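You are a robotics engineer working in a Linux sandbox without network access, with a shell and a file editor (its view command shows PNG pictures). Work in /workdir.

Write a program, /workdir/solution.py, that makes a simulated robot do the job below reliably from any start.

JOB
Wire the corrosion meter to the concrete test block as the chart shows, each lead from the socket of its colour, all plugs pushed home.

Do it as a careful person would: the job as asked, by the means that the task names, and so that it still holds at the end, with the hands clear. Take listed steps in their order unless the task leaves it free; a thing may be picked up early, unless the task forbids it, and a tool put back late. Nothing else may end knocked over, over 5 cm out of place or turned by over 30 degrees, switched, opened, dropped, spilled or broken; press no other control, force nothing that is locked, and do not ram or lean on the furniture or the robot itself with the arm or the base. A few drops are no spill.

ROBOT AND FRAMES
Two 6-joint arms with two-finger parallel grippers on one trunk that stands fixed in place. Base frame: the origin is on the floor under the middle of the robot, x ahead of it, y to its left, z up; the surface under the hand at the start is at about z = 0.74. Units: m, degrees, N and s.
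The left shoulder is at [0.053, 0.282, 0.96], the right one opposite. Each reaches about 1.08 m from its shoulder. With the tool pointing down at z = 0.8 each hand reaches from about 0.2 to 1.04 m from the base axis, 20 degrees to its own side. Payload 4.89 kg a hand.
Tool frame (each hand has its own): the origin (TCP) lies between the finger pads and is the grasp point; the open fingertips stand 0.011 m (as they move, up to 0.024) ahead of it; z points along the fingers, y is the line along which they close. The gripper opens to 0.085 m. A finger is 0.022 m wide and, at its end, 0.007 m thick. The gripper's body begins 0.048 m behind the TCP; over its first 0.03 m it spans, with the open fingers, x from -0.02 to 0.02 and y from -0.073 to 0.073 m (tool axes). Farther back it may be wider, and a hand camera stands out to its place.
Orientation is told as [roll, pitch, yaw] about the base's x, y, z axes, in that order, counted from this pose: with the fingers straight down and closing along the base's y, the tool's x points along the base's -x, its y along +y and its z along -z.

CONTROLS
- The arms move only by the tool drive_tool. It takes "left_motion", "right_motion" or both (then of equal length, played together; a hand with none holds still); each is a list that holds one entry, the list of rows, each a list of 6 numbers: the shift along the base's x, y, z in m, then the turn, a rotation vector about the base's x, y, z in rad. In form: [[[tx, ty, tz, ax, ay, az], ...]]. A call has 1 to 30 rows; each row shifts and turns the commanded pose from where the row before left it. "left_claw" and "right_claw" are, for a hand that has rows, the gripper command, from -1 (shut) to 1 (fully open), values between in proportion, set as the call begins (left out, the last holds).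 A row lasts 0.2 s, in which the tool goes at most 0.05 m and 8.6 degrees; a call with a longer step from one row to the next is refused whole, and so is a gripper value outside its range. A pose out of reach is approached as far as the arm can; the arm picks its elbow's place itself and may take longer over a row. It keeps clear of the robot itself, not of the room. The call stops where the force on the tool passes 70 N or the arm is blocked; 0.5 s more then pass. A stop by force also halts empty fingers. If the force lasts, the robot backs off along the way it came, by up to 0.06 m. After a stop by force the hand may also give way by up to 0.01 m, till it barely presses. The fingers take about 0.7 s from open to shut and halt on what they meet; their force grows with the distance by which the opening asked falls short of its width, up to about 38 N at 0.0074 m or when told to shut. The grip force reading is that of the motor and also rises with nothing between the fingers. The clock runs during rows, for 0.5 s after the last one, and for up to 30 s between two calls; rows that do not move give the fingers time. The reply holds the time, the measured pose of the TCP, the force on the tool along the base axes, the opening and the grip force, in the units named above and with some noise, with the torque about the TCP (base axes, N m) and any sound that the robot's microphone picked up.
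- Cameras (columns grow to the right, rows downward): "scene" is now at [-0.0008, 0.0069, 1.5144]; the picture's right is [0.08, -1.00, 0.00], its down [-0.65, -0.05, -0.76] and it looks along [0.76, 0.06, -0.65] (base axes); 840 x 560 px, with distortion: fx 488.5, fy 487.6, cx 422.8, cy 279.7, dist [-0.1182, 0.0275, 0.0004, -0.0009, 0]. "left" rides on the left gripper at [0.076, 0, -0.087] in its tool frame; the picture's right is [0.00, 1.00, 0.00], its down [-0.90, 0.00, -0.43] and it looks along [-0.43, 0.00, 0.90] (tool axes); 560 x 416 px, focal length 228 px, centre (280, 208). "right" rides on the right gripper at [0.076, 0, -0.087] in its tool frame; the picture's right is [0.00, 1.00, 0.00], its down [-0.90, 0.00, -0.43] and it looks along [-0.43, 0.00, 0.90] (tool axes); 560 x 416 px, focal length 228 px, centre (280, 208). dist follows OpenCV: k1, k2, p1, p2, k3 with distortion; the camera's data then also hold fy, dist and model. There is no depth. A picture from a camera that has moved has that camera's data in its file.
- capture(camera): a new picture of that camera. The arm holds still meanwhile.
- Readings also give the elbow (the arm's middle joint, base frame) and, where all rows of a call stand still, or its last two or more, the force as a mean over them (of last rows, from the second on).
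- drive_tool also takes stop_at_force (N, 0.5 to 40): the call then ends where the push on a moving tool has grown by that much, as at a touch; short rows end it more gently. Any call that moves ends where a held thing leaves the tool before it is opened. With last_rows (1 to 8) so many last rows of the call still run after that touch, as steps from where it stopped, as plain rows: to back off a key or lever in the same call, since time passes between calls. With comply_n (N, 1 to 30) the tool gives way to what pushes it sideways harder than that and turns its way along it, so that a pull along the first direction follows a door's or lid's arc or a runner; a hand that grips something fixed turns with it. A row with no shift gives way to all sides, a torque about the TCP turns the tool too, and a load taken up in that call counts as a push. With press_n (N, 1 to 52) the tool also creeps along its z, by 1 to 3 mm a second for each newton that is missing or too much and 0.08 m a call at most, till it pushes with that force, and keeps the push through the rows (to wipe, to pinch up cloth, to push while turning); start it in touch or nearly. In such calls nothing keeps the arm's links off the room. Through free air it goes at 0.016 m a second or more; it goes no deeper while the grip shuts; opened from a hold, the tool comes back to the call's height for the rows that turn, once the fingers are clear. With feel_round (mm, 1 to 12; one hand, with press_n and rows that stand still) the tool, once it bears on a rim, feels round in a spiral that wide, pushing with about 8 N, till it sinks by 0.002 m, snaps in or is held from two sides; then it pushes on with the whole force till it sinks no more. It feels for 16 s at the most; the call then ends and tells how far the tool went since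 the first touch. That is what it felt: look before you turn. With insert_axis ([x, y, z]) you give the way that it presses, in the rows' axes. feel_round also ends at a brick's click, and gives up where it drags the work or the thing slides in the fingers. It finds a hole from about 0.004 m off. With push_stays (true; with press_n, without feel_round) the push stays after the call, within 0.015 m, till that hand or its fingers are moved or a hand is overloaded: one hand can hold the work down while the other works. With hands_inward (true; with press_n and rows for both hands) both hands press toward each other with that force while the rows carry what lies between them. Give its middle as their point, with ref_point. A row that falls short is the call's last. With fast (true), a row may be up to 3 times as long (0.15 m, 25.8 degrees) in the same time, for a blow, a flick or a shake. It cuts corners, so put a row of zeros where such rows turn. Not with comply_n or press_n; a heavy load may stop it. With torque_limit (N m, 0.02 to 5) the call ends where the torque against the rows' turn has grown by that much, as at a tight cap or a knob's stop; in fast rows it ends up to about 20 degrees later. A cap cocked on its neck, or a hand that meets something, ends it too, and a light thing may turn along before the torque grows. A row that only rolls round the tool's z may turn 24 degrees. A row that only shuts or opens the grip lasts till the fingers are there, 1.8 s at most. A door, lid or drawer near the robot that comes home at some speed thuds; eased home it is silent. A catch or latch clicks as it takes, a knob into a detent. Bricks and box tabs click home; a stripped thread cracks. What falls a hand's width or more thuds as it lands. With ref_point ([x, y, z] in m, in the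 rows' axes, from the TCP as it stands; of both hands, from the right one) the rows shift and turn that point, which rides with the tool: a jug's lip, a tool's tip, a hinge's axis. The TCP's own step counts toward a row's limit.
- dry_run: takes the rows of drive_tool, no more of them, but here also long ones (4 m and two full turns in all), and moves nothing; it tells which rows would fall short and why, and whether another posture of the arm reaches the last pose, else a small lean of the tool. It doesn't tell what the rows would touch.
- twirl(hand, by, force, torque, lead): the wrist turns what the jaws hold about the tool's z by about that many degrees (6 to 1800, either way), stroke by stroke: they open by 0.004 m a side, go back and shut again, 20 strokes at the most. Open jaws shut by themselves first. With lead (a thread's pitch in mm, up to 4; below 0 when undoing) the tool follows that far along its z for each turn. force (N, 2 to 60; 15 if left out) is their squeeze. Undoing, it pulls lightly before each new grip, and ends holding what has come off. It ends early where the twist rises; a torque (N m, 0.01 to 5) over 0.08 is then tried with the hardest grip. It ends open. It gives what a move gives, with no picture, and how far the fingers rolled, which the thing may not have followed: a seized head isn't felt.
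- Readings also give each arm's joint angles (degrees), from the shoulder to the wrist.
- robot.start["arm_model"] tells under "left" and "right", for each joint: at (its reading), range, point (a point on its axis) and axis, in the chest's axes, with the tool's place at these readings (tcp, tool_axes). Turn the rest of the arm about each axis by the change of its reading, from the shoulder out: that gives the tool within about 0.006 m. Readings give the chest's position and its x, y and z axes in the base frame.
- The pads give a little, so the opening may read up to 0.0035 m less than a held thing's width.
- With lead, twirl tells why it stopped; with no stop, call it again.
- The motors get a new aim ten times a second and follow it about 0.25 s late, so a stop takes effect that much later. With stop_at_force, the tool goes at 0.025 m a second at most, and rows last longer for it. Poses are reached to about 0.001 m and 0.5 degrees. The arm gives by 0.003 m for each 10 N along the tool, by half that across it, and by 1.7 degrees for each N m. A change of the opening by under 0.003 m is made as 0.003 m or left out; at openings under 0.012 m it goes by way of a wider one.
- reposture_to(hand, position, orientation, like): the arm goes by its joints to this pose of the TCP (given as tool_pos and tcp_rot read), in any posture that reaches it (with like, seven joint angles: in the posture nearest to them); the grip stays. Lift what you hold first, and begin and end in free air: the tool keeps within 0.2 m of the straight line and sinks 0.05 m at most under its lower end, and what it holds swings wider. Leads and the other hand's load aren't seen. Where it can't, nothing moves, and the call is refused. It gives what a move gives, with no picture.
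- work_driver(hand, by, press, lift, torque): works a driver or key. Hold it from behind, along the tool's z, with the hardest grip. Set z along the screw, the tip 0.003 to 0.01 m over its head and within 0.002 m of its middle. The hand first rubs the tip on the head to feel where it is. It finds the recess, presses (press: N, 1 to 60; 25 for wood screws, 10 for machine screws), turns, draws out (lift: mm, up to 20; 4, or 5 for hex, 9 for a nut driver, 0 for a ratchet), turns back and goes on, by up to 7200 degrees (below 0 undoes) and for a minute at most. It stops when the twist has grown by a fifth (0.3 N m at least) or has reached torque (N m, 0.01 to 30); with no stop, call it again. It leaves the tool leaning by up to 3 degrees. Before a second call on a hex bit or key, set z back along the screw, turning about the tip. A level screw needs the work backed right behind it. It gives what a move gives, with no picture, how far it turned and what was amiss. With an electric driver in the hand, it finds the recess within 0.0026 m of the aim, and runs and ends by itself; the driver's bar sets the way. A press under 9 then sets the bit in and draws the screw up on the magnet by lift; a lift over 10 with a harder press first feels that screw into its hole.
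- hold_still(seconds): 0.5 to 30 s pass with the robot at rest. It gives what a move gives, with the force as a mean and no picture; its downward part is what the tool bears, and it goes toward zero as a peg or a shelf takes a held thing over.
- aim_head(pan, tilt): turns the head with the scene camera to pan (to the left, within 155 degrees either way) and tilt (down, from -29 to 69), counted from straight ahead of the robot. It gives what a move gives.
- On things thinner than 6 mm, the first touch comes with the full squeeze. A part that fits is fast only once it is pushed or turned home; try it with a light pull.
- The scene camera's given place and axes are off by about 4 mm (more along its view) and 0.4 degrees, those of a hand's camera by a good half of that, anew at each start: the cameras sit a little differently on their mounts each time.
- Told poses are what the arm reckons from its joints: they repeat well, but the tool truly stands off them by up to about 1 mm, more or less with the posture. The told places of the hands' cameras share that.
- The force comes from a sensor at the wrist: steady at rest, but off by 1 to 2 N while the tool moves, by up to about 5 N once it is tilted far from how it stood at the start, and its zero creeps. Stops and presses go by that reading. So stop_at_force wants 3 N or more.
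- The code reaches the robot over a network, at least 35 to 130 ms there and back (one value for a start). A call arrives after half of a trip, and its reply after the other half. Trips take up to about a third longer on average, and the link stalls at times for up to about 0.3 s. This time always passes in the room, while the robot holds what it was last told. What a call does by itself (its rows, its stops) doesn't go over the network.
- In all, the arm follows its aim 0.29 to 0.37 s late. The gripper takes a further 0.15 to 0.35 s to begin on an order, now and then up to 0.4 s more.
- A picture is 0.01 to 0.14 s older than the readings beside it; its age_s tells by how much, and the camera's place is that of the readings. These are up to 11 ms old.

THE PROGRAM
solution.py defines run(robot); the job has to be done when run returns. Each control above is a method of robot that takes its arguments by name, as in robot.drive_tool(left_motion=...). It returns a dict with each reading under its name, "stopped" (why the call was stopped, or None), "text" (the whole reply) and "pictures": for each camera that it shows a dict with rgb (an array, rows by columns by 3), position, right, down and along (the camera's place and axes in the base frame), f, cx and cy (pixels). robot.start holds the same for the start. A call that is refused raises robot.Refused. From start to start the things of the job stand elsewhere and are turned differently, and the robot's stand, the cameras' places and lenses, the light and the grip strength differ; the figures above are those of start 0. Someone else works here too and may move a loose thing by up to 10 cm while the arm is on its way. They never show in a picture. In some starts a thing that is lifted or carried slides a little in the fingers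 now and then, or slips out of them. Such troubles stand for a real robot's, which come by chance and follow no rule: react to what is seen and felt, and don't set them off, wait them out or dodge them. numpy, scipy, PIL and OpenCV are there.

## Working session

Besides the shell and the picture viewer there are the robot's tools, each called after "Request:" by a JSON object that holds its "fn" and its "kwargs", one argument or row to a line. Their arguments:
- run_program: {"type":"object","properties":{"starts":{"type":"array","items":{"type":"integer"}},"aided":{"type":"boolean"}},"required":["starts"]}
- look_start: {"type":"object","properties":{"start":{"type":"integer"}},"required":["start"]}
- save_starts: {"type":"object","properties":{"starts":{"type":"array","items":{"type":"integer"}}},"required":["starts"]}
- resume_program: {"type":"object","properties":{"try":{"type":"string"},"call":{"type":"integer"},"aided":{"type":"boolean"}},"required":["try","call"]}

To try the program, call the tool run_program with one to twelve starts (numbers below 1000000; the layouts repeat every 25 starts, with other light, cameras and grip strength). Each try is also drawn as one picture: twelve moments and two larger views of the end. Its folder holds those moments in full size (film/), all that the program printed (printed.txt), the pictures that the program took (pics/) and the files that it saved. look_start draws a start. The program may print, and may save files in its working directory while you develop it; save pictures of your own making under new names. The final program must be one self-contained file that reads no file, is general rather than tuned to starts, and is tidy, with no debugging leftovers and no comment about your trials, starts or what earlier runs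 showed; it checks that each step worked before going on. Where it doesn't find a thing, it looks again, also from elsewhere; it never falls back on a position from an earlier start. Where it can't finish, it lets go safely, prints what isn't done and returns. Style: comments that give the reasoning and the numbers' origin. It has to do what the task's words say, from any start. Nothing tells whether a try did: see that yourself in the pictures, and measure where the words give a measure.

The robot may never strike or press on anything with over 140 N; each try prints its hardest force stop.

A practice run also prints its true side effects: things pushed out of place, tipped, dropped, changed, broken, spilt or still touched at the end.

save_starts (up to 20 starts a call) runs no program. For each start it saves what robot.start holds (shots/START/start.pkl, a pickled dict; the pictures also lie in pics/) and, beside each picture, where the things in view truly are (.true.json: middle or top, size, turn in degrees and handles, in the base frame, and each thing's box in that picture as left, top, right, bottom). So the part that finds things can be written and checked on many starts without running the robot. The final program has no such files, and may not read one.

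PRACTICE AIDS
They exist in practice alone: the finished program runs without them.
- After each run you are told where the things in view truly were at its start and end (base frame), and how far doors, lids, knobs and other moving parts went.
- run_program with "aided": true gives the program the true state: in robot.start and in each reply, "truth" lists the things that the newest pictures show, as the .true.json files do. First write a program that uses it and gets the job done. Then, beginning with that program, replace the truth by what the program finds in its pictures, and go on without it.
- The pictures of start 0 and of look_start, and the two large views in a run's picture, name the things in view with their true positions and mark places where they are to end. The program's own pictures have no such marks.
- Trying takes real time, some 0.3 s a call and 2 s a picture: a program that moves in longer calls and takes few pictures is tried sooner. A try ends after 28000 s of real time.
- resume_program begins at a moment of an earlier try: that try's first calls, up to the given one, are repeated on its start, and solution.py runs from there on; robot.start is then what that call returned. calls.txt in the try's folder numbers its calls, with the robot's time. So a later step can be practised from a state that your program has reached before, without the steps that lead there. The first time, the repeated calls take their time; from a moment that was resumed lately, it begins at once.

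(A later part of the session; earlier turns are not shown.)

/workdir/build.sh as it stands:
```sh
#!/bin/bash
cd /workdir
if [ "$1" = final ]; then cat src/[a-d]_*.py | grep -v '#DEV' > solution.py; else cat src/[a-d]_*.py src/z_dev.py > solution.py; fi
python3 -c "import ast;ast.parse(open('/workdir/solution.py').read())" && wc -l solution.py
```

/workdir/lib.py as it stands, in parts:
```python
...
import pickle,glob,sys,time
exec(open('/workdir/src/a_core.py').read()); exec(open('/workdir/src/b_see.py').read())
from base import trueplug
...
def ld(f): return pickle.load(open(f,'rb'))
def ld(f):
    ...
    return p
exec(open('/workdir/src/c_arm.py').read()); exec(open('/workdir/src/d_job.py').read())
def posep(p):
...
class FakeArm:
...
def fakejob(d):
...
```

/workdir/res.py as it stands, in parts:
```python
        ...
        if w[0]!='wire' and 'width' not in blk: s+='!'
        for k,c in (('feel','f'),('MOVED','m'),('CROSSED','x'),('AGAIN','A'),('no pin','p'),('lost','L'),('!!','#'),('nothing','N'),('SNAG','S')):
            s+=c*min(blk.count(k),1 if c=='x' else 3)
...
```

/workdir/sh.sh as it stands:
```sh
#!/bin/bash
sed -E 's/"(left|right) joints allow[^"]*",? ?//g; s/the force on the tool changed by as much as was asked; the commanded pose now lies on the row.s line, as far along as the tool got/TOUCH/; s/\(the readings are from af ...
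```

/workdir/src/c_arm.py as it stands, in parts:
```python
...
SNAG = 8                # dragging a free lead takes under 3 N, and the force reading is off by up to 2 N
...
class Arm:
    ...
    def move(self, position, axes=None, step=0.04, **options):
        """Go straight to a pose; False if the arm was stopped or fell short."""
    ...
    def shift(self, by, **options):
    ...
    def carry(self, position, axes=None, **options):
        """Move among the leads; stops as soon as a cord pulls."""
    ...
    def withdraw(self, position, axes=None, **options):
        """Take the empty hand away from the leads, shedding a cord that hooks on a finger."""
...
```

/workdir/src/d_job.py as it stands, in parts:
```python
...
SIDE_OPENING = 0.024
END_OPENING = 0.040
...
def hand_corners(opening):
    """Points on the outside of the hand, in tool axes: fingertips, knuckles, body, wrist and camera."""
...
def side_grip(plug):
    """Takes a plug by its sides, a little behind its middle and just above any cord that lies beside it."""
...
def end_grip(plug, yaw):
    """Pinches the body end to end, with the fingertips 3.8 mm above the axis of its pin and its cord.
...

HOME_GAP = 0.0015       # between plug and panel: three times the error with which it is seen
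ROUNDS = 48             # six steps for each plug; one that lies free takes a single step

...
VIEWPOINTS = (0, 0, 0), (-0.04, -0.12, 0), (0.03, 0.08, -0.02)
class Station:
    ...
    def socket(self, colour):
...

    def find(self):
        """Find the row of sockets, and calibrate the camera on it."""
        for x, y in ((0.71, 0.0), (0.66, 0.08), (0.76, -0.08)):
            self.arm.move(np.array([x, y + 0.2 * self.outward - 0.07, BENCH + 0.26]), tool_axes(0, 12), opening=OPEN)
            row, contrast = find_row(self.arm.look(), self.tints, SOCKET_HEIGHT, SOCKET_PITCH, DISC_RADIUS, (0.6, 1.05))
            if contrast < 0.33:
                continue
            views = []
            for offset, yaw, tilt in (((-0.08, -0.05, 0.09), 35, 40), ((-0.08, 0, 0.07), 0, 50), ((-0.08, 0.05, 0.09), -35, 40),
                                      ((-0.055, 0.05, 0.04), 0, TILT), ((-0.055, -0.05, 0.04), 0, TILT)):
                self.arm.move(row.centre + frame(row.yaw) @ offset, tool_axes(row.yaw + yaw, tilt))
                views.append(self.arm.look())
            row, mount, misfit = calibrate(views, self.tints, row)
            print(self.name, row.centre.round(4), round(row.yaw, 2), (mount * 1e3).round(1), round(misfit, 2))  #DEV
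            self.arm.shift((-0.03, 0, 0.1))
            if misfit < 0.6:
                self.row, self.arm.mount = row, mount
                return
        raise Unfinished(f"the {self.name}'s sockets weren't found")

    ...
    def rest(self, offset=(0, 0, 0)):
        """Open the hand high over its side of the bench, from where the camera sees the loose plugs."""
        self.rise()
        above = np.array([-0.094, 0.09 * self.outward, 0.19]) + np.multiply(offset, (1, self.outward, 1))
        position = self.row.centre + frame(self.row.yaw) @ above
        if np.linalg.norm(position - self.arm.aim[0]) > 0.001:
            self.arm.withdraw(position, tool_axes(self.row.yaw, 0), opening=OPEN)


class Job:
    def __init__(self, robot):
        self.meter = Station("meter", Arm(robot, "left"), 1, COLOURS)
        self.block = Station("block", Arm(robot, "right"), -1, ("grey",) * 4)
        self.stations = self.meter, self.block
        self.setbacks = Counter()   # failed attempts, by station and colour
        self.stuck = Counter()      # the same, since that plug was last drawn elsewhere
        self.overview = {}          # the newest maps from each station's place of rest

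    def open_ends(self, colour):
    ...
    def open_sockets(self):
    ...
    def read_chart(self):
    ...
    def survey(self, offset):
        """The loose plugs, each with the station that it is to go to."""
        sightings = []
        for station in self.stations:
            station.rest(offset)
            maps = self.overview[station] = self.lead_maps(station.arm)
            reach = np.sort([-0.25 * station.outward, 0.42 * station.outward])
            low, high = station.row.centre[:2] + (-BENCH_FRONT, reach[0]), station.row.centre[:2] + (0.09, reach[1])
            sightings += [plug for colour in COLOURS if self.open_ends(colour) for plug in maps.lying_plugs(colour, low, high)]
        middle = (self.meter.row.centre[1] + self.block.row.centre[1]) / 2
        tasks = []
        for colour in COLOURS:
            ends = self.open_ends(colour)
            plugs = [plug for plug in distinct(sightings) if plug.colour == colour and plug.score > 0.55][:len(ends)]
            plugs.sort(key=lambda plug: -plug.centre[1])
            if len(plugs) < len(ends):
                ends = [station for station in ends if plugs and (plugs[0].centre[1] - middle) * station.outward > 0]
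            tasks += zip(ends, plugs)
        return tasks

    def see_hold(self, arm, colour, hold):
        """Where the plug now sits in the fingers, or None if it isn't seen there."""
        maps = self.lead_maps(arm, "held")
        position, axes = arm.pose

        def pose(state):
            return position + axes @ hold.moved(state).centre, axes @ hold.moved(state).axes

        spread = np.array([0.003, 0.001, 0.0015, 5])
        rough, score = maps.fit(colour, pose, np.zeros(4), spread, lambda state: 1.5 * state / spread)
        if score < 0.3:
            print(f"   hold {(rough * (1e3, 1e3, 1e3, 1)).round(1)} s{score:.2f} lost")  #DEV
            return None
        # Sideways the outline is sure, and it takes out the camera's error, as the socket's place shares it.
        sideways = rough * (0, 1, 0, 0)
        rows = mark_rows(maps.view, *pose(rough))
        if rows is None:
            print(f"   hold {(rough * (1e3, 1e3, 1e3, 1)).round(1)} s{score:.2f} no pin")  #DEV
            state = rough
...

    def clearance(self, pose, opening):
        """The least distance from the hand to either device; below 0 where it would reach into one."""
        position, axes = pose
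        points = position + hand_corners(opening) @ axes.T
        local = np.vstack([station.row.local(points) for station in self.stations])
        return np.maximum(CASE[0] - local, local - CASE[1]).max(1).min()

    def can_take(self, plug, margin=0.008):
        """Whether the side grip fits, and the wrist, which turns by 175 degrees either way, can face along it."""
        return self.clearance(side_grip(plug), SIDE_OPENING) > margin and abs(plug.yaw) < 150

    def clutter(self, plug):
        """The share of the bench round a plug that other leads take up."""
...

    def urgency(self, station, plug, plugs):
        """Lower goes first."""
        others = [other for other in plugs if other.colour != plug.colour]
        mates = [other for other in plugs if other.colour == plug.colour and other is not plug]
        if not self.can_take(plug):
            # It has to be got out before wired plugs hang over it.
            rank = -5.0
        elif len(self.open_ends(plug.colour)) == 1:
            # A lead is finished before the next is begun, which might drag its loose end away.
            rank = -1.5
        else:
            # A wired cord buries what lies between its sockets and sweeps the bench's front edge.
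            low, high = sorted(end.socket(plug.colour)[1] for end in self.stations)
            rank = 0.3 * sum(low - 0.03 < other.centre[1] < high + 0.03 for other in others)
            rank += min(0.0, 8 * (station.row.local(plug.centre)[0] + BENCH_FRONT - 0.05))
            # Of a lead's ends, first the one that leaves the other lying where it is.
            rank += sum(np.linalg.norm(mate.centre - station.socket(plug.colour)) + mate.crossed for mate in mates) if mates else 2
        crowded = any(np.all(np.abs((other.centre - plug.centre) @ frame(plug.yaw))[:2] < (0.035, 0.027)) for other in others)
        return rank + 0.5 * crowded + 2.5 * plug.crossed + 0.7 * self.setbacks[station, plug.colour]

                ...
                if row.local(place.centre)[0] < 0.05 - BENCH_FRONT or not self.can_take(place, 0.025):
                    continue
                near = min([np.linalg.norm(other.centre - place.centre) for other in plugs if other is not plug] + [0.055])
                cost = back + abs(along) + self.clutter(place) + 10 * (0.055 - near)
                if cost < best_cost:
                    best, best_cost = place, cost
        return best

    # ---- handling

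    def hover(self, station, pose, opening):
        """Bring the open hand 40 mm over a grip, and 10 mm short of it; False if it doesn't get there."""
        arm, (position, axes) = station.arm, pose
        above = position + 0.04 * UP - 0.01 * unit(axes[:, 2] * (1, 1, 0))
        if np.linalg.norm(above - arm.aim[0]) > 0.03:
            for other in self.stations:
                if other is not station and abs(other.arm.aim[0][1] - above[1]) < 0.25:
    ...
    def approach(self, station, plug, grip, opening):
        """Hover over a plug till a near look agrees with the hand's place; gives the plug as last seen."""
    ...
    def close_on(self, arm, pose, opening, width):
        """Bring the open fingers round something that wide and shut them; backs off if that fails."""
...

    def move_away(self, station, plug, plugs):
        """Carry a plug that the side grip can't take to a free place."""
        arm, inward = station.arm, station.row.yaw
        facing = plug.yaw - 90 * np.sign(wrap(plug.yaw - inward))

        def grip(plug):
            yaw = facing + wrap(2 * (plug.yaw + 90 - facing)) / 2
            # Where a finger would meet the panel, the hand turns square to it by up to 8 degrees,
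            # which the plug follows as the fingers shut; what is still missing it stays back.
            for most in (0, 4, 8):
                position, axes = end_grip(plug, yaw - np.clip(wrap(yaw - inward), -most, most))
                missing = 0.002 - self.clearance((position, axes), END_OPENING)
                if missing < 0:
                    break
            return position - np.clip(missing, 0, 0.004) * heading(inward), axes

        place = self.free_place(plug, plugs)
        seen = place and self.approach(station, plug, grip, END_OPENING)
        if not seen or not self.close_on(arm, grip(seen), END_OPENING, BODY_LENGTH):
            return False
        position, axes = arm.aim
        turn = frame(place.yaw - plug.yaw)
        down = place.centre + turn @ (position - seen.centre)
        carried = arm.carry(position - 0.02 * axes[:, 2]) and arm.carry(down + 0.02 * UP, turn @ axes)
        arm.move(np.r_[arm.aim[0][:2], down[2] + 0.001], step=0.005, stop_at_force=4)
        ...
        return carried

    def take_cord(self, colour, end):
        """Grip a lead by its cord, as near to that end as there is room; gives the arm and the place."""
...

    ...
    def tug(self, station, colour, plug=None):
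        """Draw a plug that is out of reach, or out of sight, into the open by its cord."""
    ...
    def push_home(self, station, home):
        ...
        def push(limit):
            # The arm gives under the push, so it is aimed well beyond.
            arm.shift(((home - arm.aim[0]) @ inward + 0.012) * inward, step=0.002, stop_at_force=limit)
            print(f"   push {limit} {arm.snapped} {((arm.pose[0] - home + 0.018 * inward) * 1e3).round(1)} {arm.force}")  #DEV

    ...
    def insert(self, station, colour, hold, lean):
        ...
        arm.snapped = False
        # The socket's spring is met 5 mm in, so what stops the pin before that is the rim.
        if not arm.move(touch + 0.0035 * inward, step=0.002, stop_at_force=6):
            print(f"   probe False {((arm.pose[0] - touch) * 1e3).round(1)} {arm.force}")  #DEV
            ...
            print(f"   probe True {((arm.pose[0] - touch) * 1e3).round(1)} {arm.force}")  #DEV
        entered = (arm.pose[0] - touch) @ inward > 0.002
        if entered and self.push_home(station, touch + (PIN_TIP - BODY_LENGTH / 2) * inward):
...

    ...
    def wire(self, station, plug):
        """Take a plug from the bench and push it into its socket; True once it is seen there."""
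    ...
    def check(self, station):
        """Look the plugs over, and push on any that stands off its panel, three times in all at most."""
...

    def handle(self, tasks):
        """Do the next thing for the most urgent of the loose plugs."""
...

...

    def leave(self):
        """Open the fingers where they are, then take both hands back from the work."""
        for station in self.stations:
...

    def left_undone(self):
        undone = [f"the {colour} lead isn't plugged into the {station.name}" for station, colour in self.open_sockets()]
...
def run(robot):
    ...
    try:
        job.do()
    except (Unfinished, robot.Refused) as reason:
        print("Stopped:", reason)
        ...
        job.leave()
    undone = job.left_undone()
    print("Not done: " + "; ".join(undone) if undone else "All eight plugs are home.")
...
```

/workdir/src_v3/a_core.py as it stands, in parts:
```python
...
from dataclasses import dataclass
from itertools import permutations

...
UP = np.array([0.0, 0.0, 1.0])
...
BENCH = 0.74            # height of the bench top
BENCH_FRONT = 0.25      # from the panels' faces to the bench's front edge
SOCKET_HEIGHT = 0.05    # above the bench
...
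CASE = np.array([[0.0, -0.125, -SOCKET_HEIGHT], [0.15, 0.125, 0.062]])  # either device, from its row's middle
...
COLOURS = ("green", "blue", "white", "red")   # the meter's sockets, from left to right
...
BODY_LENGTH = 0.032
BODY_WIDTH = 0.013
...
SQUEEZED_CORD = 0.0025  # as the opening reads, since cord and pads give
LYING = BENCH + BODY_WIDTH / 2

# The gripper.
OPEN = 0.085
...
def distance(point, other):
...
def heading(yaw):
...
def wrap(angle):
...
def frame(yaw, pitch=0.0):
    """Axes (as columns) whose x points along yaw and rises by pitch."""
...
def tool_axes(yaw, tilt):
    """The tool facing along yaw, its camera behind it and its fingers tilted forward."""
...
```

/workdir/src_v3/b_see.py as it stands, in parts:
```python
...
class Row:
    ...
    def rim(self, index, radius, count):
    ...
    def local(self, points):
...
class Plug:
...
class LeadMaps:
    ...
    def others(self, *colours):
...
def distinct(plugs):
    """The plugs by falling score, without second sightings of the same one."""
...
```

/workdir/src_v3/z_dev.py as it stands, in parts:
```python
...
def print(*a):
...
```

Request:
{"fn": "resume_program", "kwargs": {
  "try": "012_start4002",
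  "call": 269,
  "aided": true
}}

```text
start 4002: the program ran to its end; ended at 522 s after 5 calls; force stops 0; side effects: none; picture: runs/016_start4002/film.png
truly, at the start (base frame, m): meter lead middle [0.815, 0.071, 0.743]; banana plug middle [0.78, 0.359, 0.746], turned -142.0 degrees; banana plug middle [0.861, -0.215, 0.746], turned -34.0 degrees; meter lead middle [0.827, -0.034, 0.743]; banana plug middle [0.803, 0.256, 0.749], turned -166.0 degrees; banana plug middle [0.842, -0.325, 0.746], turned 6.0 degrees; meter lead middle [0.685, 0.114, 0.742]; banana plug middle [0.696, 0.407, 0.746], turned 64.0 degrees; banana plug middle [0.675, -0.179, 0.746], turned 92.0 degrees; meter lead middle [0.77, -0.022, 0.742]; banana plug middle [0.734, 0.268, 0.746], turned 73.0 degrees; banana plug middle [0.806, -0.313, 0.746], turned 133.0 degrees
truly, at the end (base frame, m): meter lead middle [0.722, 0.134, 0.754]; banana plug middle [0.857, 0.211, 0.79], turned 85.0 degrees; banana plug middle [0.752, -0.103, 0.746], turned -65.0 degrees; meter lead middle [0.71, 0.018, 0.743]; banana plug middle [0.691, 0.271, 0.746], turned -44.0 degrees; banana plug middle [0.711, -0.232, 0.746], turned -37.0 degrees; meter lead middle [0.721, 0.03, 0.765]; banana plug middle [0.857, 0.111, 0.79], turned 114.0 degrees; banana plug middle [0.858, -0.109, 0.79], turned 116.0 degrees; meter lead middle [0.766, 0.021, 0.767]; banana plug middle [0.857, 0.061, 0.79], turned 100.0 degrees; banana plug middle [0.858, -0.159, 0.79], turned 138.0 degrees; guard rod middle [0.925, 0.523, 0.818], turned 90.0 degrees; spool spacer middle [0.719, 0.542, 0.747], turned 90.0 degrees; guard rod middle [0.925, 0.581, 0.818], turned 90.0 degrees; spool spacer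 middle [0.784, 0.573, 0.747], turned 90.0 degrees
END t 522.1 [0, 0]
```

```bash
cd /workdir && cat runs/016_start4002/log.txt; cat runs/016_start4002/detail.txt | ./sh.sh | cut -c1-240
```

```text
   HOOK [0.76  0.134 0.894] [ 1.1 -3.2 -3.7]
[0]END t 522.1 calls 5 [[], []]
1 l 507.9 {'stop_at_force': 8} [0.7602, 0.134, 0.8939] [-0.1, -12.4, 87.2] [1.1, -3.2, -3.7] 0.016 0.0 ["stopped in row 9 (left hand): TOUCH"]
2 l 511.6 {'stop_at_force': 8} [0.7769, 0.0675, 0.8949] [-0.2, -12.6, 87.3] [-0.3, 0.4, -0.3] 0.016 0.0 []
3 l 515.4 {'stop_at_force': 8} [0.7597, 0.1351, 0.9109] [-0.2, -12.6, 87.4] [0.1, 0.1, -0.7] 0.016 0.0 []
4 l 522.1 {'stop_at_force': 8, 'left_claw': 1.0} [0.774, 0.2247, 0.9799] [-0.3, -0.4, 0.2] [0.7, 0.8, -0.3] 0.0851 0.1 []
5 shot 0 run
```

```bash
cd /workdir && python3 - <<'EOF'
import re,glob,numpy as np
rows=[]
for d in sorted(glob.glob('runs/01[012]*')):
    t=open(d+'/log.txt').read()
    for blk in re.split(r'(?=probe )',t)[1:]:
        blk=re.split(r'wire |move |tug ',blk)[0]
        P=re.findall(r'(probe \w+|feel \w+|push \d+ \w+) \[\s*(\S+)',blk)
        if any('False' in p[0] for p in P):
            print(d[5:],' '.join(f"{a.replace('push ','').replace('False','F').replace('True','T')}@{b}" for a,b in P))
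EOF
cat runs/01[012]*/log.txt | grep -o 'gap [a-z]* \[ *[-0-9.]*' | awk '{gsub(/\[/," "); print $2, $3}' | python3 -c "
import sys,numpy as np,collections
D=collections.defaultdict(list)
for l in sys.stdin:
    a,b=l.split(); D[a].append(float(b))
for k,v in D.items(): print(k,len(v),np.percentile(v,[0,5,50,95,99,100]))"
```

```text
010_start11 probe T@2. 15 F@12. 22 T@19.9 28 T@20.2
010_start11 probe T@4. 15 F@14.4 22 T@19. 28 T@19.3
010_start11 probe T@3.5 15 F@11.9 22 F@13.3 28 T@18.1 34 T@18.3
010_start11 probe T@3.2 15 F@14.3 22 T@18.4 28 T@18.4
010_start11 probe T@3.3 15 F@13. 22 F@15.1 28 T@17.9 34 T@18.4
010_start14 probe T@3. 15 F@13.8 22 T@18.1 28 T@19.2
010_start14 probe T@3.2 15 F@15.3 22 T@18.2 28 T@18.3
010_start2 probe T@3.5 15 F@15. 22 T@19. 28 T@19.3
010_start3 probe T@3. 15 F@14.1 22 T@16.7 28 T@17.1
010_start3 probe T@2.5 15 F@11.5 22 T@19.4 28 T@19.8
010_start3 probe T@3.2 15 F@13.1 22 T@16.7 28 T@18.
011_start11 probe T@4. 20 F@16.4 28 T@18.9 34 T@19.4
011_start11 probe T@2.1 20 F@16.4 28 T@18.7 34 T@19.4
011_start11 probe F@2.1 feel F@13. 20 F@14.6 28 T@19.2 34 T@20.
011_start11 probe T@2.9 20 F@17.4 28 T@21.5 34 T@21.9
011_start14 probe T@3.8 20 F@15.2 28 T@19.4 34 T@20.1
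011_start14 probe T@3.2 20 F@14.5 28 T@19.3 34 T@20.
011_start14 probe T@3.4 20 F@14.1 28 F@17.3 34 T@19.2 34 T@19.3
011_start14 probe F@1.8 feel F@12.5 20 F@15. 28 F@16.9 34 T@19.9 34 T@19.9
011_start15 probe F@1.7 feel F@12.7 20 F@14.7 28 T@19.6 34 T@20.3
011_start15 probe F@1.4 feel F@12.1 20 F@14.2 28 T@18.7 34 T@19.1
011_start15 probe F@0.5 feel F@13.6 20 T@19.9 34 T@20.3
011_start15 probe T@3.2 20 F@13.3 28 T@18.2 34 T@18.5
011_start15 probe T@3.5 20 F@15. 28 T@18.1 34 T@18.8
011_start17 probe T@3.4 20 F@16.9 28 T@19.6 34 T@20.2
011_start17 probe T@3.5 20 F@14.4 28 T@18.6 34 T@19.5
011_start17 probe T@3.2 20 F@15.2 28 T@18.7 34 T@19.6
011_start17 probe F@0.2 feel F@12.6 20 F@15.5 28 T@19.4 34 T@20.2
011_start17 probe F@0.1 feel F@11.1 20 T@17.6 34 T@18.
011_start19 probe T@3. 20 F@16.3 28 T@19.3 34 T@20.2
011_start19 probe T@4.2 20 F@14.4 28 T@18.6 34 T@19.1
011_start2 probe T@2.9 20 F@17.7 28 T@20.4 34 T@20.9
011_start2 probe T@3.8 20 F@16.5 28 T@18.7 34 T@19.7
011_start20 probe T@3.7 20 F@14.5 28 T@18.6 34 T@19.2
011_start3 probe T@2.5 20 F@14.9 28 T@20. 34 T@20.3
011_start3 probe T@3.9 20 F@16.3 28 T@18.6 34 T@19.1
011_start3 probe F@2. feel F@14. 20 F@16.3 28 T@19.9 34 T@20.6
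012_start2014 probe T@3.4 20 F@15.1 28 T@17.9 34 T@18.3
012_start21 probe T@3.7 20 F@14.8 28 F@14.9 34 T@19.4 34 T@20.1
012_start21 probe T@2.7 20 F@11.4 28 T@20.3 34 T@21.
012_start21 probe F@1.5 feel F@17.8 20 T@19.5 34 T@20.2
012_start21 probe T@2.7 20 F@17.8 28 T@19.9 34 T@20.4
012_start21 probe T@3.4 20 T@17.3 34 T@17.8 20 F@15.7 28 F@15.8 34 F@16. 40 F@17.6
012_start24 probe T@3.5 20 F@15.6 28 T@19.5 34 T@20.1
012_start24 probe T@3.1 20 T@16.8 34 T@17.2 20 F@17.8 28 F@17.9 34 F@18.4 40 F@19.5 20 F@16.2 28 F@16.6 34 F@17.1 40 F@18.5
012_start3019 probe F@0.8 feel F@8.5 20 F@15.8 28 T@19.8 34 T@21.1
012_start3019 probe T@3.3 20 F@16.4 28 T@18.4 34 T@18.9
012_start4002 probe T@3.3 20 F@15.7 28 T@18.5 34 T@19.2
012_start4002 probe T@3.4 20 F@15.2 28 T@19.3 34 T@20.3
012_start4002 probe T@2.8 20 F@13.4 28 T@17.4 34 T@18.2
012_start4002 probe F@3.1 feel F@14.9 20 T@20.3 34 T@21.
012_start4002 probe T@3.3 20 F@15.7 28 T@19.4 34 T@20.3
012_start4002 probe T@3.2 20 F@15.1 28 T@17.9 34 T@18.3
012_start4002 probe F@-0.2 feel F@11.9 20 T@16.2 34 T@18.3
012_start5003 probe T@4.1 20 F@14.3 28 F@14.5 34 T@19.4 34 T@26.6
012_start6005 probe T@4.2 20 F@16. 28 T@19.2 34 T@20.
012_start6005 probe T@3.5 20 F@13.6 28 T@18.2 34 T@18.6
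012_start6005 probe T@3. 20 F@13.1 28 T@18. 34 T@18.6
012_start7006 probe T@3.6 20 F@16.7 28 T@19.3 34 T@19.8
012_start8007 probe F@2. feel F@13.8 20 F@14.1 28 T@18.9 34 T@19.5
012_start8007 probe T@3. 20 F@15.3 28 T@18. 34 T@18.8
012_start8007 probe T@3.2 20 F@12.6 28 F@15.4 34 T@18.1 34 T@19.1
012_start9008 probe T@4. 20 F@15.3 28 T@19.1 34 T@19.8
012_start9008 probe T@2.3 20 F@2.5 28 F@2.8 34 F@3.6 40 F@11.
white 189 [-9.5   -6.02  -0.1    1.     1.412  1.5  ]
blue 97 [-1.9   -1.1    0.1    0.7    0.804  0.9  ]
red 167 [-2.    -0.9   -0.1    0.67   1.234  2.4  ]
green 89 [-1.3   -0.6    0.2    1.16   1.324  1.5  ]
```

```bash
cd /workdir && grep -H 'gap white \[ *-[2-9]' runs/01[012]*/log.txt | awk -F: '{print $1}' | uniq -c; grep -H 'gap white' runs/012*/log.txt | grep -o 'start[0-9]*\|gap.*' | paste - - | awk '{k=$1; $1="";$2="";$3=""; a[k]=a[k] $0 ";"} END{for(k in a) print k, a[k]}' | cut -c1-260; grep -A12 'wire green meter' runs/012_start24/log.txt | tail -8;  grep -B3 -A8 AGAIN runs/012_start21/log.txt; grep -B6 -A3 '26\.6' runs/012_start5003/log.txt
```

```text
      3 runs/010_start11/log.txt
      4 runs/010_start14/log.txt
      3 runs/010_start2/log.txt
      3 runs/010_start3/log.txt
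      4 runs/012_start5003/log.txt
start6005    [0.2 0.4] s0.78;   [0. 0.5] s0.71;   [0.2 0.5] s0.74;   [0.4 0.3] s0.78;   [0.1 0.4] s0.73;   [0.2 0.2] s0.77;   [0.6 0.2] s0.78;   [0.5 0.8] s0.75;   [0.8 0.2] s0.79;   [0.8 0.3] s0.75;
start24    [-1.5 0.1] s0.72;   [ 1.1 -0. ] s0.82;   [1.2 0.2] s0.82;   [-1.7 0.4] s0.68;   [-1.7 -0.1] s0.69;   [ 1.3 -0.1] s0.82;   [1.5 0.2] s0.82;   [1.5 0.3] s0.82;   [1.4 0.2] s0.82;   [-1.4 0.1] s0.68;
start2014    [-0.1 1.4] s0.68;   [-0.4 1.2] s0.70;   [ 0.7 -0.3] s0.80;   [ 1.2 -0. ] s0.80;   [ 0.8 -0.2] s0.80;   [-0.5 0.8] s0.70;
start7006    [-0.5 0.2] s0.65;   [ 0. -0.5] s0.80;   [-1.2 0.1] s0.70;   [ 0.3 -0. ] s0.78;   [-1. -0.1] s0.70;   [0.8 0.1] s0.80;   [ 0.5 -0.1] s0.79;   [-0.9 0.2] s0.71;   [ 0.2 -0.3] s0.78;   [-1.1 0.1] s0.67;
start8007    [0.2 0.1] s0.76;   [ 0.4 -0.4] s0.79;   [ 0.7 -0.2] s0.80;   [0. 0.1] s0.78;   [0.8 0.1] s0.79;   [ 0.2 -0.1] s0.79;   [ 0.4 -0.2] s0.80;   [-0.1 0. ] s0.79;   [ 0.4 -0.2] s0.81;   [-0.1 -0. ] s0.76;
start4002    [ 0.3 -0.2] s0.79;   [-1.3 1.1] s0.63;   [-0.1 -0.3] s0.79;   [-0.8 0.9] s0.67;   [ 0.3 -0.2] s0.78;   [ 0.4 -0.2] s0.79;   [-0.5 0.3] s0.67;   [-0.7 0.4] s0.64;   [ 0.4 -0.1] s0.78;   [-0.3 0.5] s0.67;
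start3019    [-1.4 0.7] s0.69;   [0.8 0.1] s0.80;   [ 0.3 -0.1] s0.78;   [-1. 0.7] s0.71;   [ 0.4 -0. ] s0.79;   [-0.9 0.6] s0.69;   [1. 0.2] s0.80;   [-0.9 0.5] s0.70;
start9008    [-1.5 0.7] s0.64;   [ 0.3 -0.3] s0.79;   [ 0.6 -0.4] s0.78;   [-1.5 0.5] s0.62;   [-1.4 0.5] s0.64;   [ 0.1 -0.3] s0.69;   [-0.2 0.4] s0.50;   [-1.7 0.9] s0.63;
start5003    [-2.1 0.9] s0.64;   [ 0.1 -0.1] s0.77;   [ 0.3 -0.1] s0.77;   [-2.5 1.3] s0.61;   [-2.1 1. ] s0.60;   [ 0.1 -0. ] s0.77;   [-0.2 -0. ] s0.78;   [-2.3 0.9] s0.60;
start1011    [ 0.4 -0.6] s0.79;   [-0.4 0.3] s0.65;   [-0.5 0.9] s0.67;   [ 0.4 -0.5] s0.78;   [-0.8 0.2] s0.67;   [ 0.8 -0.6] s0.79;   [ 0.5 -0.4] s0.79;   [-1. 0.1] s0.67;   [ 0.3 -0.6] s0.76;   [-0.7 0.3] s0.68;
start21    [-0.8 1.6] s0.67;   [ 0.3 -0.5] s0.81;   [-1.1 0.8] s0.67;   [ 0.5 -0.4] s0.80;   [ 0.7 -0.3] s0.79;   [-0.2 1. ] s0.69;   [ 0.5 -0.3] s0.79;   [-0.2 0.6] s0.73;   [-0.6 1. ] s0.70;   [ 1.4 -0.2] s0.80;   [-0.1 0.8] s0.72;
start23    [-1.7 1. ] s0.59;   [-0.6 0. ] s0.77;   [-0.2 0.2] s0.79;   [-1. 0.9] s0.72;   [-0.4 0.1] s0.77;   [-0.8 0.6] s0.68;   [-1.2 0.7] s0.68;   [0.1 0.3] s0.79;   [-0.3 0.2] s0.77;   [-1.3 0.6] s0.65;
   push 20 True [16.8 -0.2  0.4] [-2.  -0.1  0.7]
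   push 34 True [17.2 -0.  -0. ] [-3.9 -0.4  1.4]
[63]   gap green [0.9 0.1] s0.81
   gap blue [0.5 0. ] s0.81
   gap red [ 0.7 -0.2] s0.82
   gap white [ 1.3 -0.1] s0.82
[64]   gap green [0.8 0.2] s0.79
   gap blue [0.7 0.2] s0.80
   gap blue [ 0.5 -0. ] s0.62
   gap white [-0.2  0.6] s0.73
   gap green [-0.4 -0.1] s0.43
   AGAIN red
   short 0.0003 width 0.0132
   push 20 False [15.7  0.2 -0.2] [-1.9 -1.3  0.1]
   push 28 False [15.8  0.1 -0.4] [-3.7 -2.1  0.3]
   push 34 False [16.   0.1 -0.7] [-4.4 -1.7  0.4]
   push 40 False [17.6 -0.1 -0.3] [-2.5 -2.2  2.2]
[67]   gap red [0.6 0.5] s0.65
   gap blue [0.8 0. ] s0.77
   gap white [-0.6  1. ] s0.70
   short -0.0006 width 0.0128
[34]   hold [ 0.3  1.2  0.3 -1.8] [ 0.7  1.2  0.2 -2.8] s0.89  
[35]   probe True [4.1 0.1 0.1] [-0.7  1.3 -0.1]
   push 20 False [14.3  0.2  0.2] [-1.   0.6  1.9]
   push 28 False [14.5  0.1  0.1] [-3.2  0.4  1.2]
   push 34 True [19.4 -0.1 -0.1] [-34.7   5.6   6. ]
   push 34 True [26.6  0.2 -1.2] [-45.    6.3   5.8]
[36]   gap red [-0.5 -0.5] s0.77
[37][38]wire white block [ 0.663 -0.384] -87 s1.00  of 6
[39]   hover [ 0.6615 -0.3846] -86 s1.00 
```

```bash
cd /workdir && cat runs/012_start2014/log.txt | cut -c1-160 | grep -v 'gap\|push\|hold\|probe' | sed -n 4,80p
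```

```text
[13][14]move blue meter [0.801 0.291] 88 s0.96  of 8
[15]   hover [0.8014 0.2914] 88 s0.99 
   short -0.0003 width 0.032
[16][17]move blue block [ 0.817 -0.28 ] -90 s0.99  of 8
[18]   hover [ 0.8197 -0.2798] -89 s0.98 
   short 0.0009 width 0.032
[19][20]wire white meter [0.648 0.374] 92 s0.97  of 8
[21][22][23]wire red block [ 0.812 -0.367] -81 s1.00  of 8
[24]   hover [ 0.8113 -0.3681] -82 s1.00 
   short 0.0003 width 0.0128
[28][29]wire red meter [0.786 0.199] 84 s0.84  of 7
[30]   hover [0.785 0.199] 83 s0.78 
   short -0.0002 width 0.0128
[34][35]wire green meter [0.745 0.349] 85 s0.92  of 4
[36]   hover [0.7454 0.3495] 85 s0.90 
   short -0.0008 width 0.0131
[40][41]wire green block [ 0.7   -0.223] -95 s0.98  of 4
[42]   hover [ 0.7011 -0.2235] -94 s0.98 
   short -0.0001 width 0.0128
[46][47]wire white block [ 0.663 -0.203] -89 s1.00  of 3
[48]   hover [ 0.6647 -0.2045] -88 s1.00 
   short 0.0006 width 0.0128
[52][53]wire blue block [ 0.752 -0.28 ] -110 s1.00  of 1
[54]   hover [ 0.7538 -0.2808] -111 s1.00 
   short -0.0006 width 0.0128
[58][59]move blue meter [0.857 0.142] 104 s0.96  of 2
[60][61][62]move blue meter [0.857 0.142] 105 s0.90  of 2
[63][64][65]tug blue meter [0.857 0.143] 103 s0.98  of 2
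   spot [0.806 0.07  0.742] -139 end [0.857 0.143 0.746] of 68
[66]   spot [0.833 0.008 0.742] -164 end [0.857 0.143 0.746] of 49
[67]   spot [0.792 0.004 0.742] 173 end [0.857 0.143 0.746] of 11
[68]   short 0.0023 width 0.0
[69][70]move blue meter [0.858 0.148] 99 s0.93  of 1
[71][72][73]move blue meter [0.859 0.147] 98 s0.92  of 2
[74][75][76]tug blue meter [0.858 0.148] 99 s0.96  of 2
   spot [0.804 0.067 0.742] -135 end [0.858 0.148 0.746] of 77
[77]   spot [0.833 0.017 0.742] -163 end [0.858 0.148 0.746] of 40
[78]   spot [0.793 0.012 0.742] 176 end [0.858 0.148 0.746] of 4
[79]   short 0.0002 width 0.002
[80][81]wire white meter [0.654 0.307] 92 s1.00  of 2
[82]   hover [0.6536 0.308 ] 92 s0.98 
   short 0.0003 width 0.0128
[86][87]wire blue meter [0.795 0.07 ] 59 s0.99  of 1
[88]   hover [0.7967 0.0764] 52 s0.88 
   short 0.0064
[89][90]move blue meter [0.801 0.078] 76 s0.95  of 1
[91]   hover [0.8059 0.0821] 91 s0.96 
   short 0.0002 width 0.0
[92][93]tug blue meter [0.828 0.091] 54 s0.83 CROSSED of 1
   spot [ 0.686 -0.03   0.742] 170 end [0.828 0.091 0.746] of 39
[94]   short 0.0012 width 0.002
[95][96]wire blue meter [0.77  0.037] 70 s0.99  of 1
[97]   hover [0.7702 0.0391] 70 s0.98 
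   short -0.0005 width 0.0131
All eight plugs are home.
END t 612.5 calls 366 [['blue', 'green', 'red', 'white'], ['blue', 'green', 'red', 'white']]
```

```bash
cd /workdir && python3 - <<'EOF'
p='src/d_job.py'; s=open(p).read()
def rep(a,b,cnt=1):
    global s
    assert s.count(a)>=1, a
    s=s.replace(a,b,cnt)
def between(a,b,new):
    global s
    i=s.index(a); j=s.index(b,i)
    s=s[:i]+new+s[j:]

rep('''HOME_GAP = 0.0015       # between plug and panel: three times the error with which it is seen
''','''HOME_GAP = 0.002        # between plug and panel: three times the error with which it is seen
ROOM = 0.04             # outward of its socket, a plug lies clear of the next cord, which bulges out by up to 0.08
''')
rep('''    def find(self):
        """Find the row''','''    def waiting(self):
        """The colours that are still to be plugged in, from the inner socket outward."""
        return [colour for colour in self.colours[::-self.outward] if colour not in self.wired]

    def outward_of_socket(self, plug):
        return (plug.centre - self.socket(plug.colour)) @ heading(self.row.yaw + 90 * self.outward)

    def obstacles(self):
        """The boxes, in the row's axes, that the hand has to keep out of."""
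        return [CASE] + [WIRED_PLUG + self.row.local(self.socket(colour)) for colour in self.wired]

    def find(self):
        """Find the row''')
rep('''            self.arm.withdraw(position, tool_axes(self.row.yaw, 0), opening=OPEN)
''','''            self.arm.withdraw(position, tool_axes(self.row.yaw, 0), opening=OPEN)

    def leave(self):
        """Open the fingers where they are, then take the hand back from the work."""
        self.arm.grip(self.arm.width + 0.01)
        if self.row:
            self.rest((-0.1, 0, 0.08))
''')
between('''    def leave(self):
        """Open the fingers where they are, then take both''','    def left_undone','')
rep('''        self.overview = {} ''','''        self.moves = Counter()      # how often that plug was laid elsewhere
        self.overview = {} ''')

# survey gives a dict
between('''        tasks = []
        for colour in COLOURS:
            ends = self.open_ends(colour)''','    def see_hold','''        loose = {}
        for colour in COLOURS:
            ends = self.open_ends(colour)
            plugs = [plug for plug in distinct(sightings) if plug.colour == colour and plug.score > 0.55][:len(ends)]
            plugs.sort(key=lambda plug: -plug.centre[1])
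            if len(plugs) < len(ends):
                ends = [station for station in ends if plugs and (plugs[0].centre[1] - middle) * station.outward > 0]
            loose.update({(station, colour): plug for station, plug in zip(ends, plugs)})
        return loose

''')
rep('"""The loose plugs, each with the station that it is to go to."""','"""The loose plugs, by the station that each is to go to and its colour."""')
rep('if score < 0.3:','if score < 0.2:')

between('    def clearance(','    def can_take','''    def clearance(self, pose, opening):
        """The least distance from the hand to a device or a wired plug; below 0 where it would reach into one."""
        position, axes = pose
        points = position + hand_corners(opening) @ axes.T
        return min(np.maximum(low - station.row.local(points), station.row.local(points) - high).max(1).min()
                   for station in self.stations for low, high in station.obstacles())

''')
between('    def urgency(','    # ---- handling','''    def misplaced(self, station, plug):
        """Whether a plug lies where it can't be taken, or where a cord that is wired before it would bury it."""
        endangered = plug.colour != station.waiting()[0] and station.outward_of_socket(plug) < ROOM
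        return not self.can_take(plug) or endangered and self.moves[station, plug.colour] < 2

    def urgency(self, station, colour, plug):
        """Lower goes first: misplaced plugs, then the sockets from the inside outward, the sides in turn.

        In that order no plug has to be fetched from under a wired cord, or be carried round one.
        A plug that isn't seen waits for the other side's; after three setbacks it lets the next one pass.
        """
        if plug and self.misplaced(station, plug):
            rank = -2 if self.can_take(plug) else -1.5
        else:
            rank = station.waiting().index(colour) + 0.1 * len(station.wired) + 0.4 * (plug is None)
        return rank + 0.4 * self.setbacks[station, colour]

    def free_place(self, station, plug, pose, others):
        """The hand's pose that lays a plug, held in that pose, where it is clear of other leads and easy to take."""
        row, (position, axes) = station.row, pose
        outward = heading(row.yaw + 90 * station.outward)
        # The plug is to point away from its cord, and a little toward the panel, where the hand has most room.
        turn = np.clip(wrap(row.yaw + 80 * station.outward - plug.yaw), -45, 45)
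        nearest = max(ROOM + 0.015, station.outward_of_socket(plug) - 0.04)
        best, best_cost = None, np.inf
        for back, out in product(np.arange(0.04, BENCH_FRONT - 0.045, 0.01), nearest + np.arange(4) * 0.02):
            centre = np.r_[(station.socket(plug.colour) - back * heading(row.yaw) + out * outward)[:2], LYING]
            place = Plug(plug.colour, centre, wrap(plug.yaw + turn))
            down = centre + frame(turn) @ (position - plug.centre), frame(turn) @ axes
            if not self.can_take(place, 0.025) or self.clearance(down, END_OPENING) < 0.01:
                continue
            # A finger needs 0.055 to the next plug's middle, and the trailing cord shouldn't come to lie on one.
            trail = np.linspace(centre, plug.centre - 0.15 * outward, 20)
            crowding = sum(10 * max(0, 0.055 - distance(other.centre, centre))
                           + 4 * max(0, 0.02 - distance(other.centre, trail).min()) for other in others)
            cost = distance(centre, plug.centre) + self.clutter(place) + crowding
            if cost < best_cost:
                best, best_cost = down, cost
        return best

''')
between('    def move_away(','    def take_cord(','''    def move_away(self, station, plug, others):
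        """Carry a plug to a free place, by its sides if they can be reached and else by its ends."""
        arm, inward = station.arm, station.row.yaw
        facing = plug.yaw - 90 * np.sign(wrap(plug.yaw - inward))

        def by_ends(plug):
            yaw = facing + wrap(2 * (plug.yaw + 90 - facing)) / 2
            # Where a finger would meet the panel, the hand turns square to it by up to 8 degrees,
            # which the plug follows as the fingers shut; what is still missing it stays back.
            for most in (0, 4, 8):
                position, axes = end_grip(plug, yaw - np.clip(wrap(yaw - inward), -most, most))
                missing = 0.002 - self.clearance((position, axes), END_OPENING)
                if missing < 0:
                    break
            return position - np.clip(missing, 0, 0.004) * heading(inward), axes

        if self.can_take(plug):
            grip, opening, width = side_grip, SIDE_OPENING, BODY_WIDTH
        else:
            grip, opening, width = by_ends, END_OPENING, BODY_LENGTH
        plug = self.approach(station, plug, grip, opening)
        place = plug and self.free_place(station, plug, grip(plug), others)
        if not place or not self.close_on(arm, grip(plug), opening, width):
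            return False
        (position, axes), (down, down_axes) = arm.aim, place
        print(f"   to {down.round(3)}")  #DEV
        carried = arm.carry(position - 0.02 * axes[:, 2]) and arm.carry(down + 0.02 * UP, down_axes)
        print(f"   SNAG {arm.force}") if not carried else None  #DEV
        arm.move(np.r_[arm.aim[0][:2], down[2] + 0.001], step=0.005, stop_at_force=4)
        arm.grip(opening)
        return carried

''')

# pushing
rep('''            arm.shift(((home - arm.aim[0]) @ inward + 0.012) * inward, step=0.002, stop_at_force=limit)
''','''            growth = np.clip(limit + arm.force @ inward, 3, limit)
            arm.shift(((home - arm.aim[0]) @ inward + 0.012) * inward, step=0.002, stop_at_force=growth)
''')
rep('''        # The socket's spring is met 5 mm in, so what stops the pin before that is the rim.
        if not arm.move(touch + 0.0035 * inward, step=0.002, stop_at_force=6):''','''        # With 6 N the pin goes over 10 mm into its socket, so what stops it before that is the rim.
        if not arm.move(touch + 0.008 * inward, step=0.002, stop_at_force=6):''')
rep('entered = (arm.pose[0] - touch) @ inward > 0.002','entered = (arm.pose[0] - touch) @ inward > 0.0055')

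between('    def handle(','    def left_undone','''    def choose(self):
        """The most urgent socket, and the loose plugs; looks from elsewhere too if that socket's plug isn't seen."""
        for offset in VIEWPOINTS:
            loose = self.survey(offset)
            end = min(self.open_sockets(), key=lambda end: self.urgency(*end, loose.get(end)))
            if end in loose:
                break
        return end, loose

    def handle(self, end, loose):
        """Take the next step for the plug of that socket."""
        (station, colour), plug = end, loose.get(end)
        way = "tug" if not plug or self.stuck[end] >= (1 if plug.crossed else 2) else "move" if self.misplaced(station, plug) else "wire"  #DEV
        print(f"{way} {colour} {station.name}", f"{plug.centre[:2].round(3)} {plug.yaw:.0f} s{plug.score:.2f} {'CROSSED' if plug.crossed else ''} out {station.outward_of_socket(plug):.3f}" if plug else "nothing", f"of {len(loose)}")  #DEV
        if not plug:
            self.setbacks[end] += 1
            # A cord may have hidden it in its socket.
            if station.pushed[colour]:
                self.check(station)
            if colour not in station.wired:
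                self.tug(station, colour)
        elif self.stuck[end] >= (1 if plug.crossed else 2):
            # Where the fingers can't get a clean hold, the plug is first drawn to another place.
            self.stuck[end] = 0
            self.tug(station, colour, plug)
        else:
            if self.misplaced(station, plug):
                done = self.move_away(station, plug, [other for other in loose.values() if other.colour != colour])
                self.moves[end] += done
            else:
                done = self.wire(station, plug)
            self.stuck[end] = 0 if done else self.stuck[end] + 1
            self.setbacks[end] += not done

    def do(self):
        for station in (self.block, self.meter):
            station.find()
            station.rest()
        self.read_chart()
        for _ in range(ROUNDS):
            # The bench is looked over anew before each step, since moving one lead shifts others.
            self.handle(*self.choose())
            for station in self.stations:
                station.rest()
            if not self.open_sockets():
                # Work on the later leads may have pulled at the earlier ones.
                for station in self.stations:
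                    self.check(station)
                    station.rest()
            if not self.open_sockets():
                return

''')
between('''    try:
        job.do()''','    undone = job.left_undone()','''    for step in (job.do, job.meter.leave, job.block.leave):
        try:
            step()
        except (Unfinished, robot.Refused) as reason:
            print("Stopped:", reason)
''')
open(p,'w').write(s)

p='src/a_core.py'; s=open(p).read()
rep('from itertools import permutations','from itertools import permutations, product')
rep('''LYING = BENCH + BODY_WIDTH / 2
''','''LYING = BENCH + BODY_WIDTH / 2
WIRED_PLUG = np.array([[-0.043, -0.012, -SOCKET_HEIGHT], [0.0, 0.012, 0.008]])  # with the room under it, from its socket
''')
open(p,'w').write(s)
EOF
./build.sh && python3 - <<'EOF'
import re
s=open('/workdir/res.py').read()
s=s.replace("('SNAG','S'))","('SNAG','S'),('HOOK','H'),('Stopped','@'))")
open('/workdir/res.py','w').write(s)
EOF
cat > t30.py <<'EOF'
from lib import *
# planning dry run on the first survey of stored tries
for d in sorted(glob.glob(sys.argv[1]))[:int(sys.argv[2])]:
    j=fakejob(d); j.setbacks=Counter(); j.stuck=Counter(); j.moves=Counter(); j.overview={}
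    fs=sorted(glob.glob(d+'/shot*survey.pkl'))[:2]
    for s,f in zip(j.stations,fs):
        p=ld(f); s.arm=FakeArm(p,j.mounts[p['side']]); s.rest=lambda *a:None
    t=time.time(); loose=j.survey((0,0,0)); t1=time.time()-t
    print(d,round(t1,2))
    for e in sorted(j.open_sockets(),key=lambda e:j.urgency(*e,loose.get(e))):
        s,c=e; pl=loose.get(e); txt=''
        if pl and j.misplaced(s,pl):
            t=time.time()
            pose=side_grip(pl) if j.can_take(pl) else end_grip(pl,pl.yaw-90*np.sign(pl.yaw))
            dn=j.free_place(s,pl,pose,[o for o in loose.values() if o.colour!=c])
            txt=f"-> by {(dn[0]-pose[0])[:2].round(3) if dn else None} {time.time()-t:.2f}s"
        print('  ',s.name,c,round(j.urgency(s,c,pl),2),pl and (s.row.local(pl.centre)[0].round(3),s.outward_of_socket(pl).round(3),round(pl.yaw)),txt)
EOF
python3 t30.py 'runs/012*' 4 | sed 's/np.float64//g'
```

```text
1249 solution.py
runs/012_start1011 3.18
   block blue -1.5 ((-0.019), (-0.091), -85) -> by [-0.181 -0.148] 0.04s
   meter red -1.5 ((-0.011), (0.141), 71) -> by [-0.09  -0.043] 0.04s
   block white 0.0 ((-0.188), (0.12), -94) 
   meter white 1.0 ((-0.151), (0.237), 87) 
   block red 1.0 ((-0.075), (0.212), -92) 
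   block green 2.0 ((-0.141), (0.108), -89) 
   meter blue 2.0 ((-0.048), (0.247), 92) 
   meter green 3.0 ((-0.093), (0.043), 70) 
runs/012_start2014 2.8
   block green -2.0 ((-0.171), (0.017), -95) -> by [-0.001 -0.038] 0.04s
   meter blue -1.5 ((-0.068), (0.129), 88) -> by [-0.082 -0.018] 0.04s
   block blue -1.5 ((-0.053), (0.02), -90) -> by [-0.046 -0.038] 0.04s
   block red -1.5 ((-0.06), (0.206), -86) -> by [-0.04  -0.002] 0.04s
   block white 0.0 ((-0.207), (0.094), -89) 
   meter red 0.0 ((-0.084), (0.143), 85) 
   meter white 1.0 ((-0.221), (0.263), 92) 
   meter green 3.0 ((-0.124), (0.137), 85) 
runs/012_start21 3.2
   block green -2.0 ((-0.148), (-0.022), -96) -> by [-0.004 -0.077] 0.04s
   block blue -1.5 ((-0.04), (-0.027), -88) -> by [-0.06  -0.085] 0.04s
   block red -1.5 ((-0.033), (0.219), -80) -> by [-0.047 -0.02 ] 0.04s
   block white 0.0 ((-0.184), (0.229), -91) 
   meter red 0.0 ((-0.155), (0.119), 121) 
   meter white 1.0 ((-0.175), (0.129), 89) 
   meter blue 2.0 ((-0.042), (0.184), 89) 
   meter green 3.0 ((-0.086), (0.174), 83) 
runs/012_start23 3.29
   meter green -2.0 ((-0.142), (-0.048), 99) -> by [-0.001  0.104] 0.04s
   block blue -1.5 ((-0.058), (-0.073), -84) -> by [-0.071 -0.129] 0.04s
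   meter red -1.5 ((-0.052), (0.245), 85) -> by [-0.078 -0.019] 0.04s
   block white 0.0 ((-0.178), (0.267), -89) 
   meter white 1.0 ((-0.182), (0.091), 91) 
   block red 1.0 ((-0.091), (0.109), -94) 
   block green 2.0 ((-0.055), (0.197), -80) 
   meter blue 2.0 ((-0.11), (0.22), 91) 
```

```bash
cd /workdir && python3 - <<'EOF'
p='src/d_job.py'; s=open(p).read()
a=s.index("            # A finger needs 0.055"); b=s.index("            if cost < best_cost:")
s=s[:a]+'''            # The fingers need 0.065 to the next plug along this one and 0.035 beside it,
            # and the trailing cord shouldn't come to lie on a plug.
            trail = np.linspace(centre, plug.centre - 0.15 * outward, 20)
            crowding = sum(0.5 * max(0, 1 - np.hypot(*((other.centre - centre) @ frame(place.yaw))[:2] / (0.065, 0.035)))
                           + 4 * max(0, 0.02 - distance(other.centre, trail).min()) for other in others)
            # Going along the panel is cheaper than going across the other leads.
            cost = np.abs(row.local(centre) - row.local(plug.centre)) @ (1.5, 0.5, 0) + self.clutter(place) + crowding
'''+s[b:]
open(p,'w').write(s)
EOF
./build.sh; python3 t30.py 'runs/012*' 12 | sed 's/np.float64//g' | grep 'runs\|->'
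```

```text
1251 solution.py
runs/012_start1011 3.24
   block blue -1.5 ((-0.019), (-0.091), -85) -> by [-0.081 -0.148] 0.04s
   meter red -1.5 ((-0.011), (0.141), 71) -> by [-0.09  -0.023] 0.04s
runs/012_start2014 2.77
   block green -2.0 ((-0.171), (0.017), -95) -> by [-0.001 -0.038] 0.04s
   meter blue -1.5 ((-0.068), (0.129), 88) -> by [-0.032  0.002] 0.04s
   block blue -1.5 ((-0.053), (0.02), -90) -> by [-0.046 -0.038] 0.04s
   block red -1.5 ((-0.06), (0.206), -86) -> by [-0.04  -0.002] 0.04s
runs/012_start21 3.11
   block green -2.0 ((-0.148), (-0.022), -96) -> by [-0.004 -0.077] 0.04s
   block blue -1.5 ((-0.04), (-0.027), -88) -> by [-0.06  -0.085] 0.04s
   block red -1.5 ((-0.033), (0.219), -80) -> by [-0.047 -0.02 ] 0.05s
runs/012_start23 3.26
   meter green -2.0 ((-0.142), (-0.048), 99) -> by [-0.001  0.104] 0.04s
   block blue -1.5 ((-0.058), (-0.073), -84) -> by [-0.061 -0.129] 0.04s
   meter red -1.5 ((-0.052), (0.245), 85) -> by [-0.078  0.001] 0.04s
runs/012_start24 2.95
   meter green -2.0 ((-0.141), (0.003), 89) -> by [-0.     0.052] 0.05s
   block blue -2.0 ((-0.129), (-0.04), -96) -> by [ 0.007 -0.096] 0.05s
   block red -1.5 ((-0.047), (0.22), -83) -> by [-0.032 -0.021] 0.05s
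runs/012_start3019 3.23
   block green -1.5 ((-0.015), (0.016), -79) -> by [-0.085 -0.039] 0.05s
   block blue -1.5 ((-0.057), (-0.053), -74) -> by [-0.043 -0.107] 0.05s
runs/012_start4002 3.15
   block green -1.5 ((-0.01), (0.001), -75) -> by [-0.09  -0.052] 0.05s
   meter blue -1.5 ((-0.064), (0.091), 103) -> by [-0.036 -0.009] 0.05s
   block blue -1.5 ((-0.027), (0.062), -83) -> by [-0.073  0.006] 0.05s
   block red -1.5 ((-0.063), (0.15), -81) -> by [-0.037 -0.   ] 0.05s
runs/012_start5003 3.62
   block green -2.0 ((-0.215), (-0.0), -97) -> by [ 0.013 -0.055] 0.05s
   meter blue -1.5 ((-0.009), (0.222), 86) -> by [-0.031  0.002] 0.06s
   block blue -1.5 ((-0.035), (-0.069), -85) -> by [-0.065 -0.126] 0.05s
   meter red -1.5 ((-0.039), (0.167), 87) -> by [-0.061  0.002] 0.05s
   block red -1.5 ((-0.016), (0.184), -86) -> by [-0.083 -0.002] 0.05s
runs/012_start6005 3.8
   meter green -2.0 ((-0.15), (-0.046), 117) -> by [-0.005  0.101] 0.06s
   block blue -2.0 ((-0.082), (-0.026), -85) -> by [-0.069 -0.081] 0.05s
   block green -1.5 ((-0.037), (0.175), -78) -> by [-0.043 -0.019] 0.06s
runs/012_start7006 3.66
   meter green -2.0 ((-0.158), (-0.043), 97) -> by [-0.004  0.098] 0.05s
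   meter blue -1.5 ((-0.048), (0.118), 89) -> by [-0.051  0.003] 0.05s
   block blue -1.5 ((-0.045), (0.034), -83) -> by [-0.065 -0.042] 0.05s
   block red -1.5 ((-0.009), (0.23), -79) -> by [-0.101  0.041] 0.05s
runs/012_start8007 3.69
   block green -2.0 ((-0.163), (0.001), -92) -> by [ 0.001 -0.054] 0.05s
   meter blue -1.5 ((-0.015), (0.199), 87) -> by [-0.025  0.022] 0.06s
   block blue -1.5 ((-0.039), (-0.042), -91) -> by [-0.061 -0.121] 0.05s
   meter red -1.5 ((-0.075), (0.249), 85) -> by [-0.024  0.002] 0.05s
runs/012_start9008 3.33
   block green -2.0 ((-0.153), (0.016), -88) -> by [ 0.002 -0.04 ] 0.05s
   block red -2.0 ((-0.094), (0.033), -93) -> by [-0.008 -0.022] 0.05s
   meter blue -1.5 ((-0.035), (0.055), 85) -> by [-0.065  0.001] 0.04s
   block blue -1.5 ((-0.069), (0.102), -92) -> by [-0.031 -0.004] 0.04s
```

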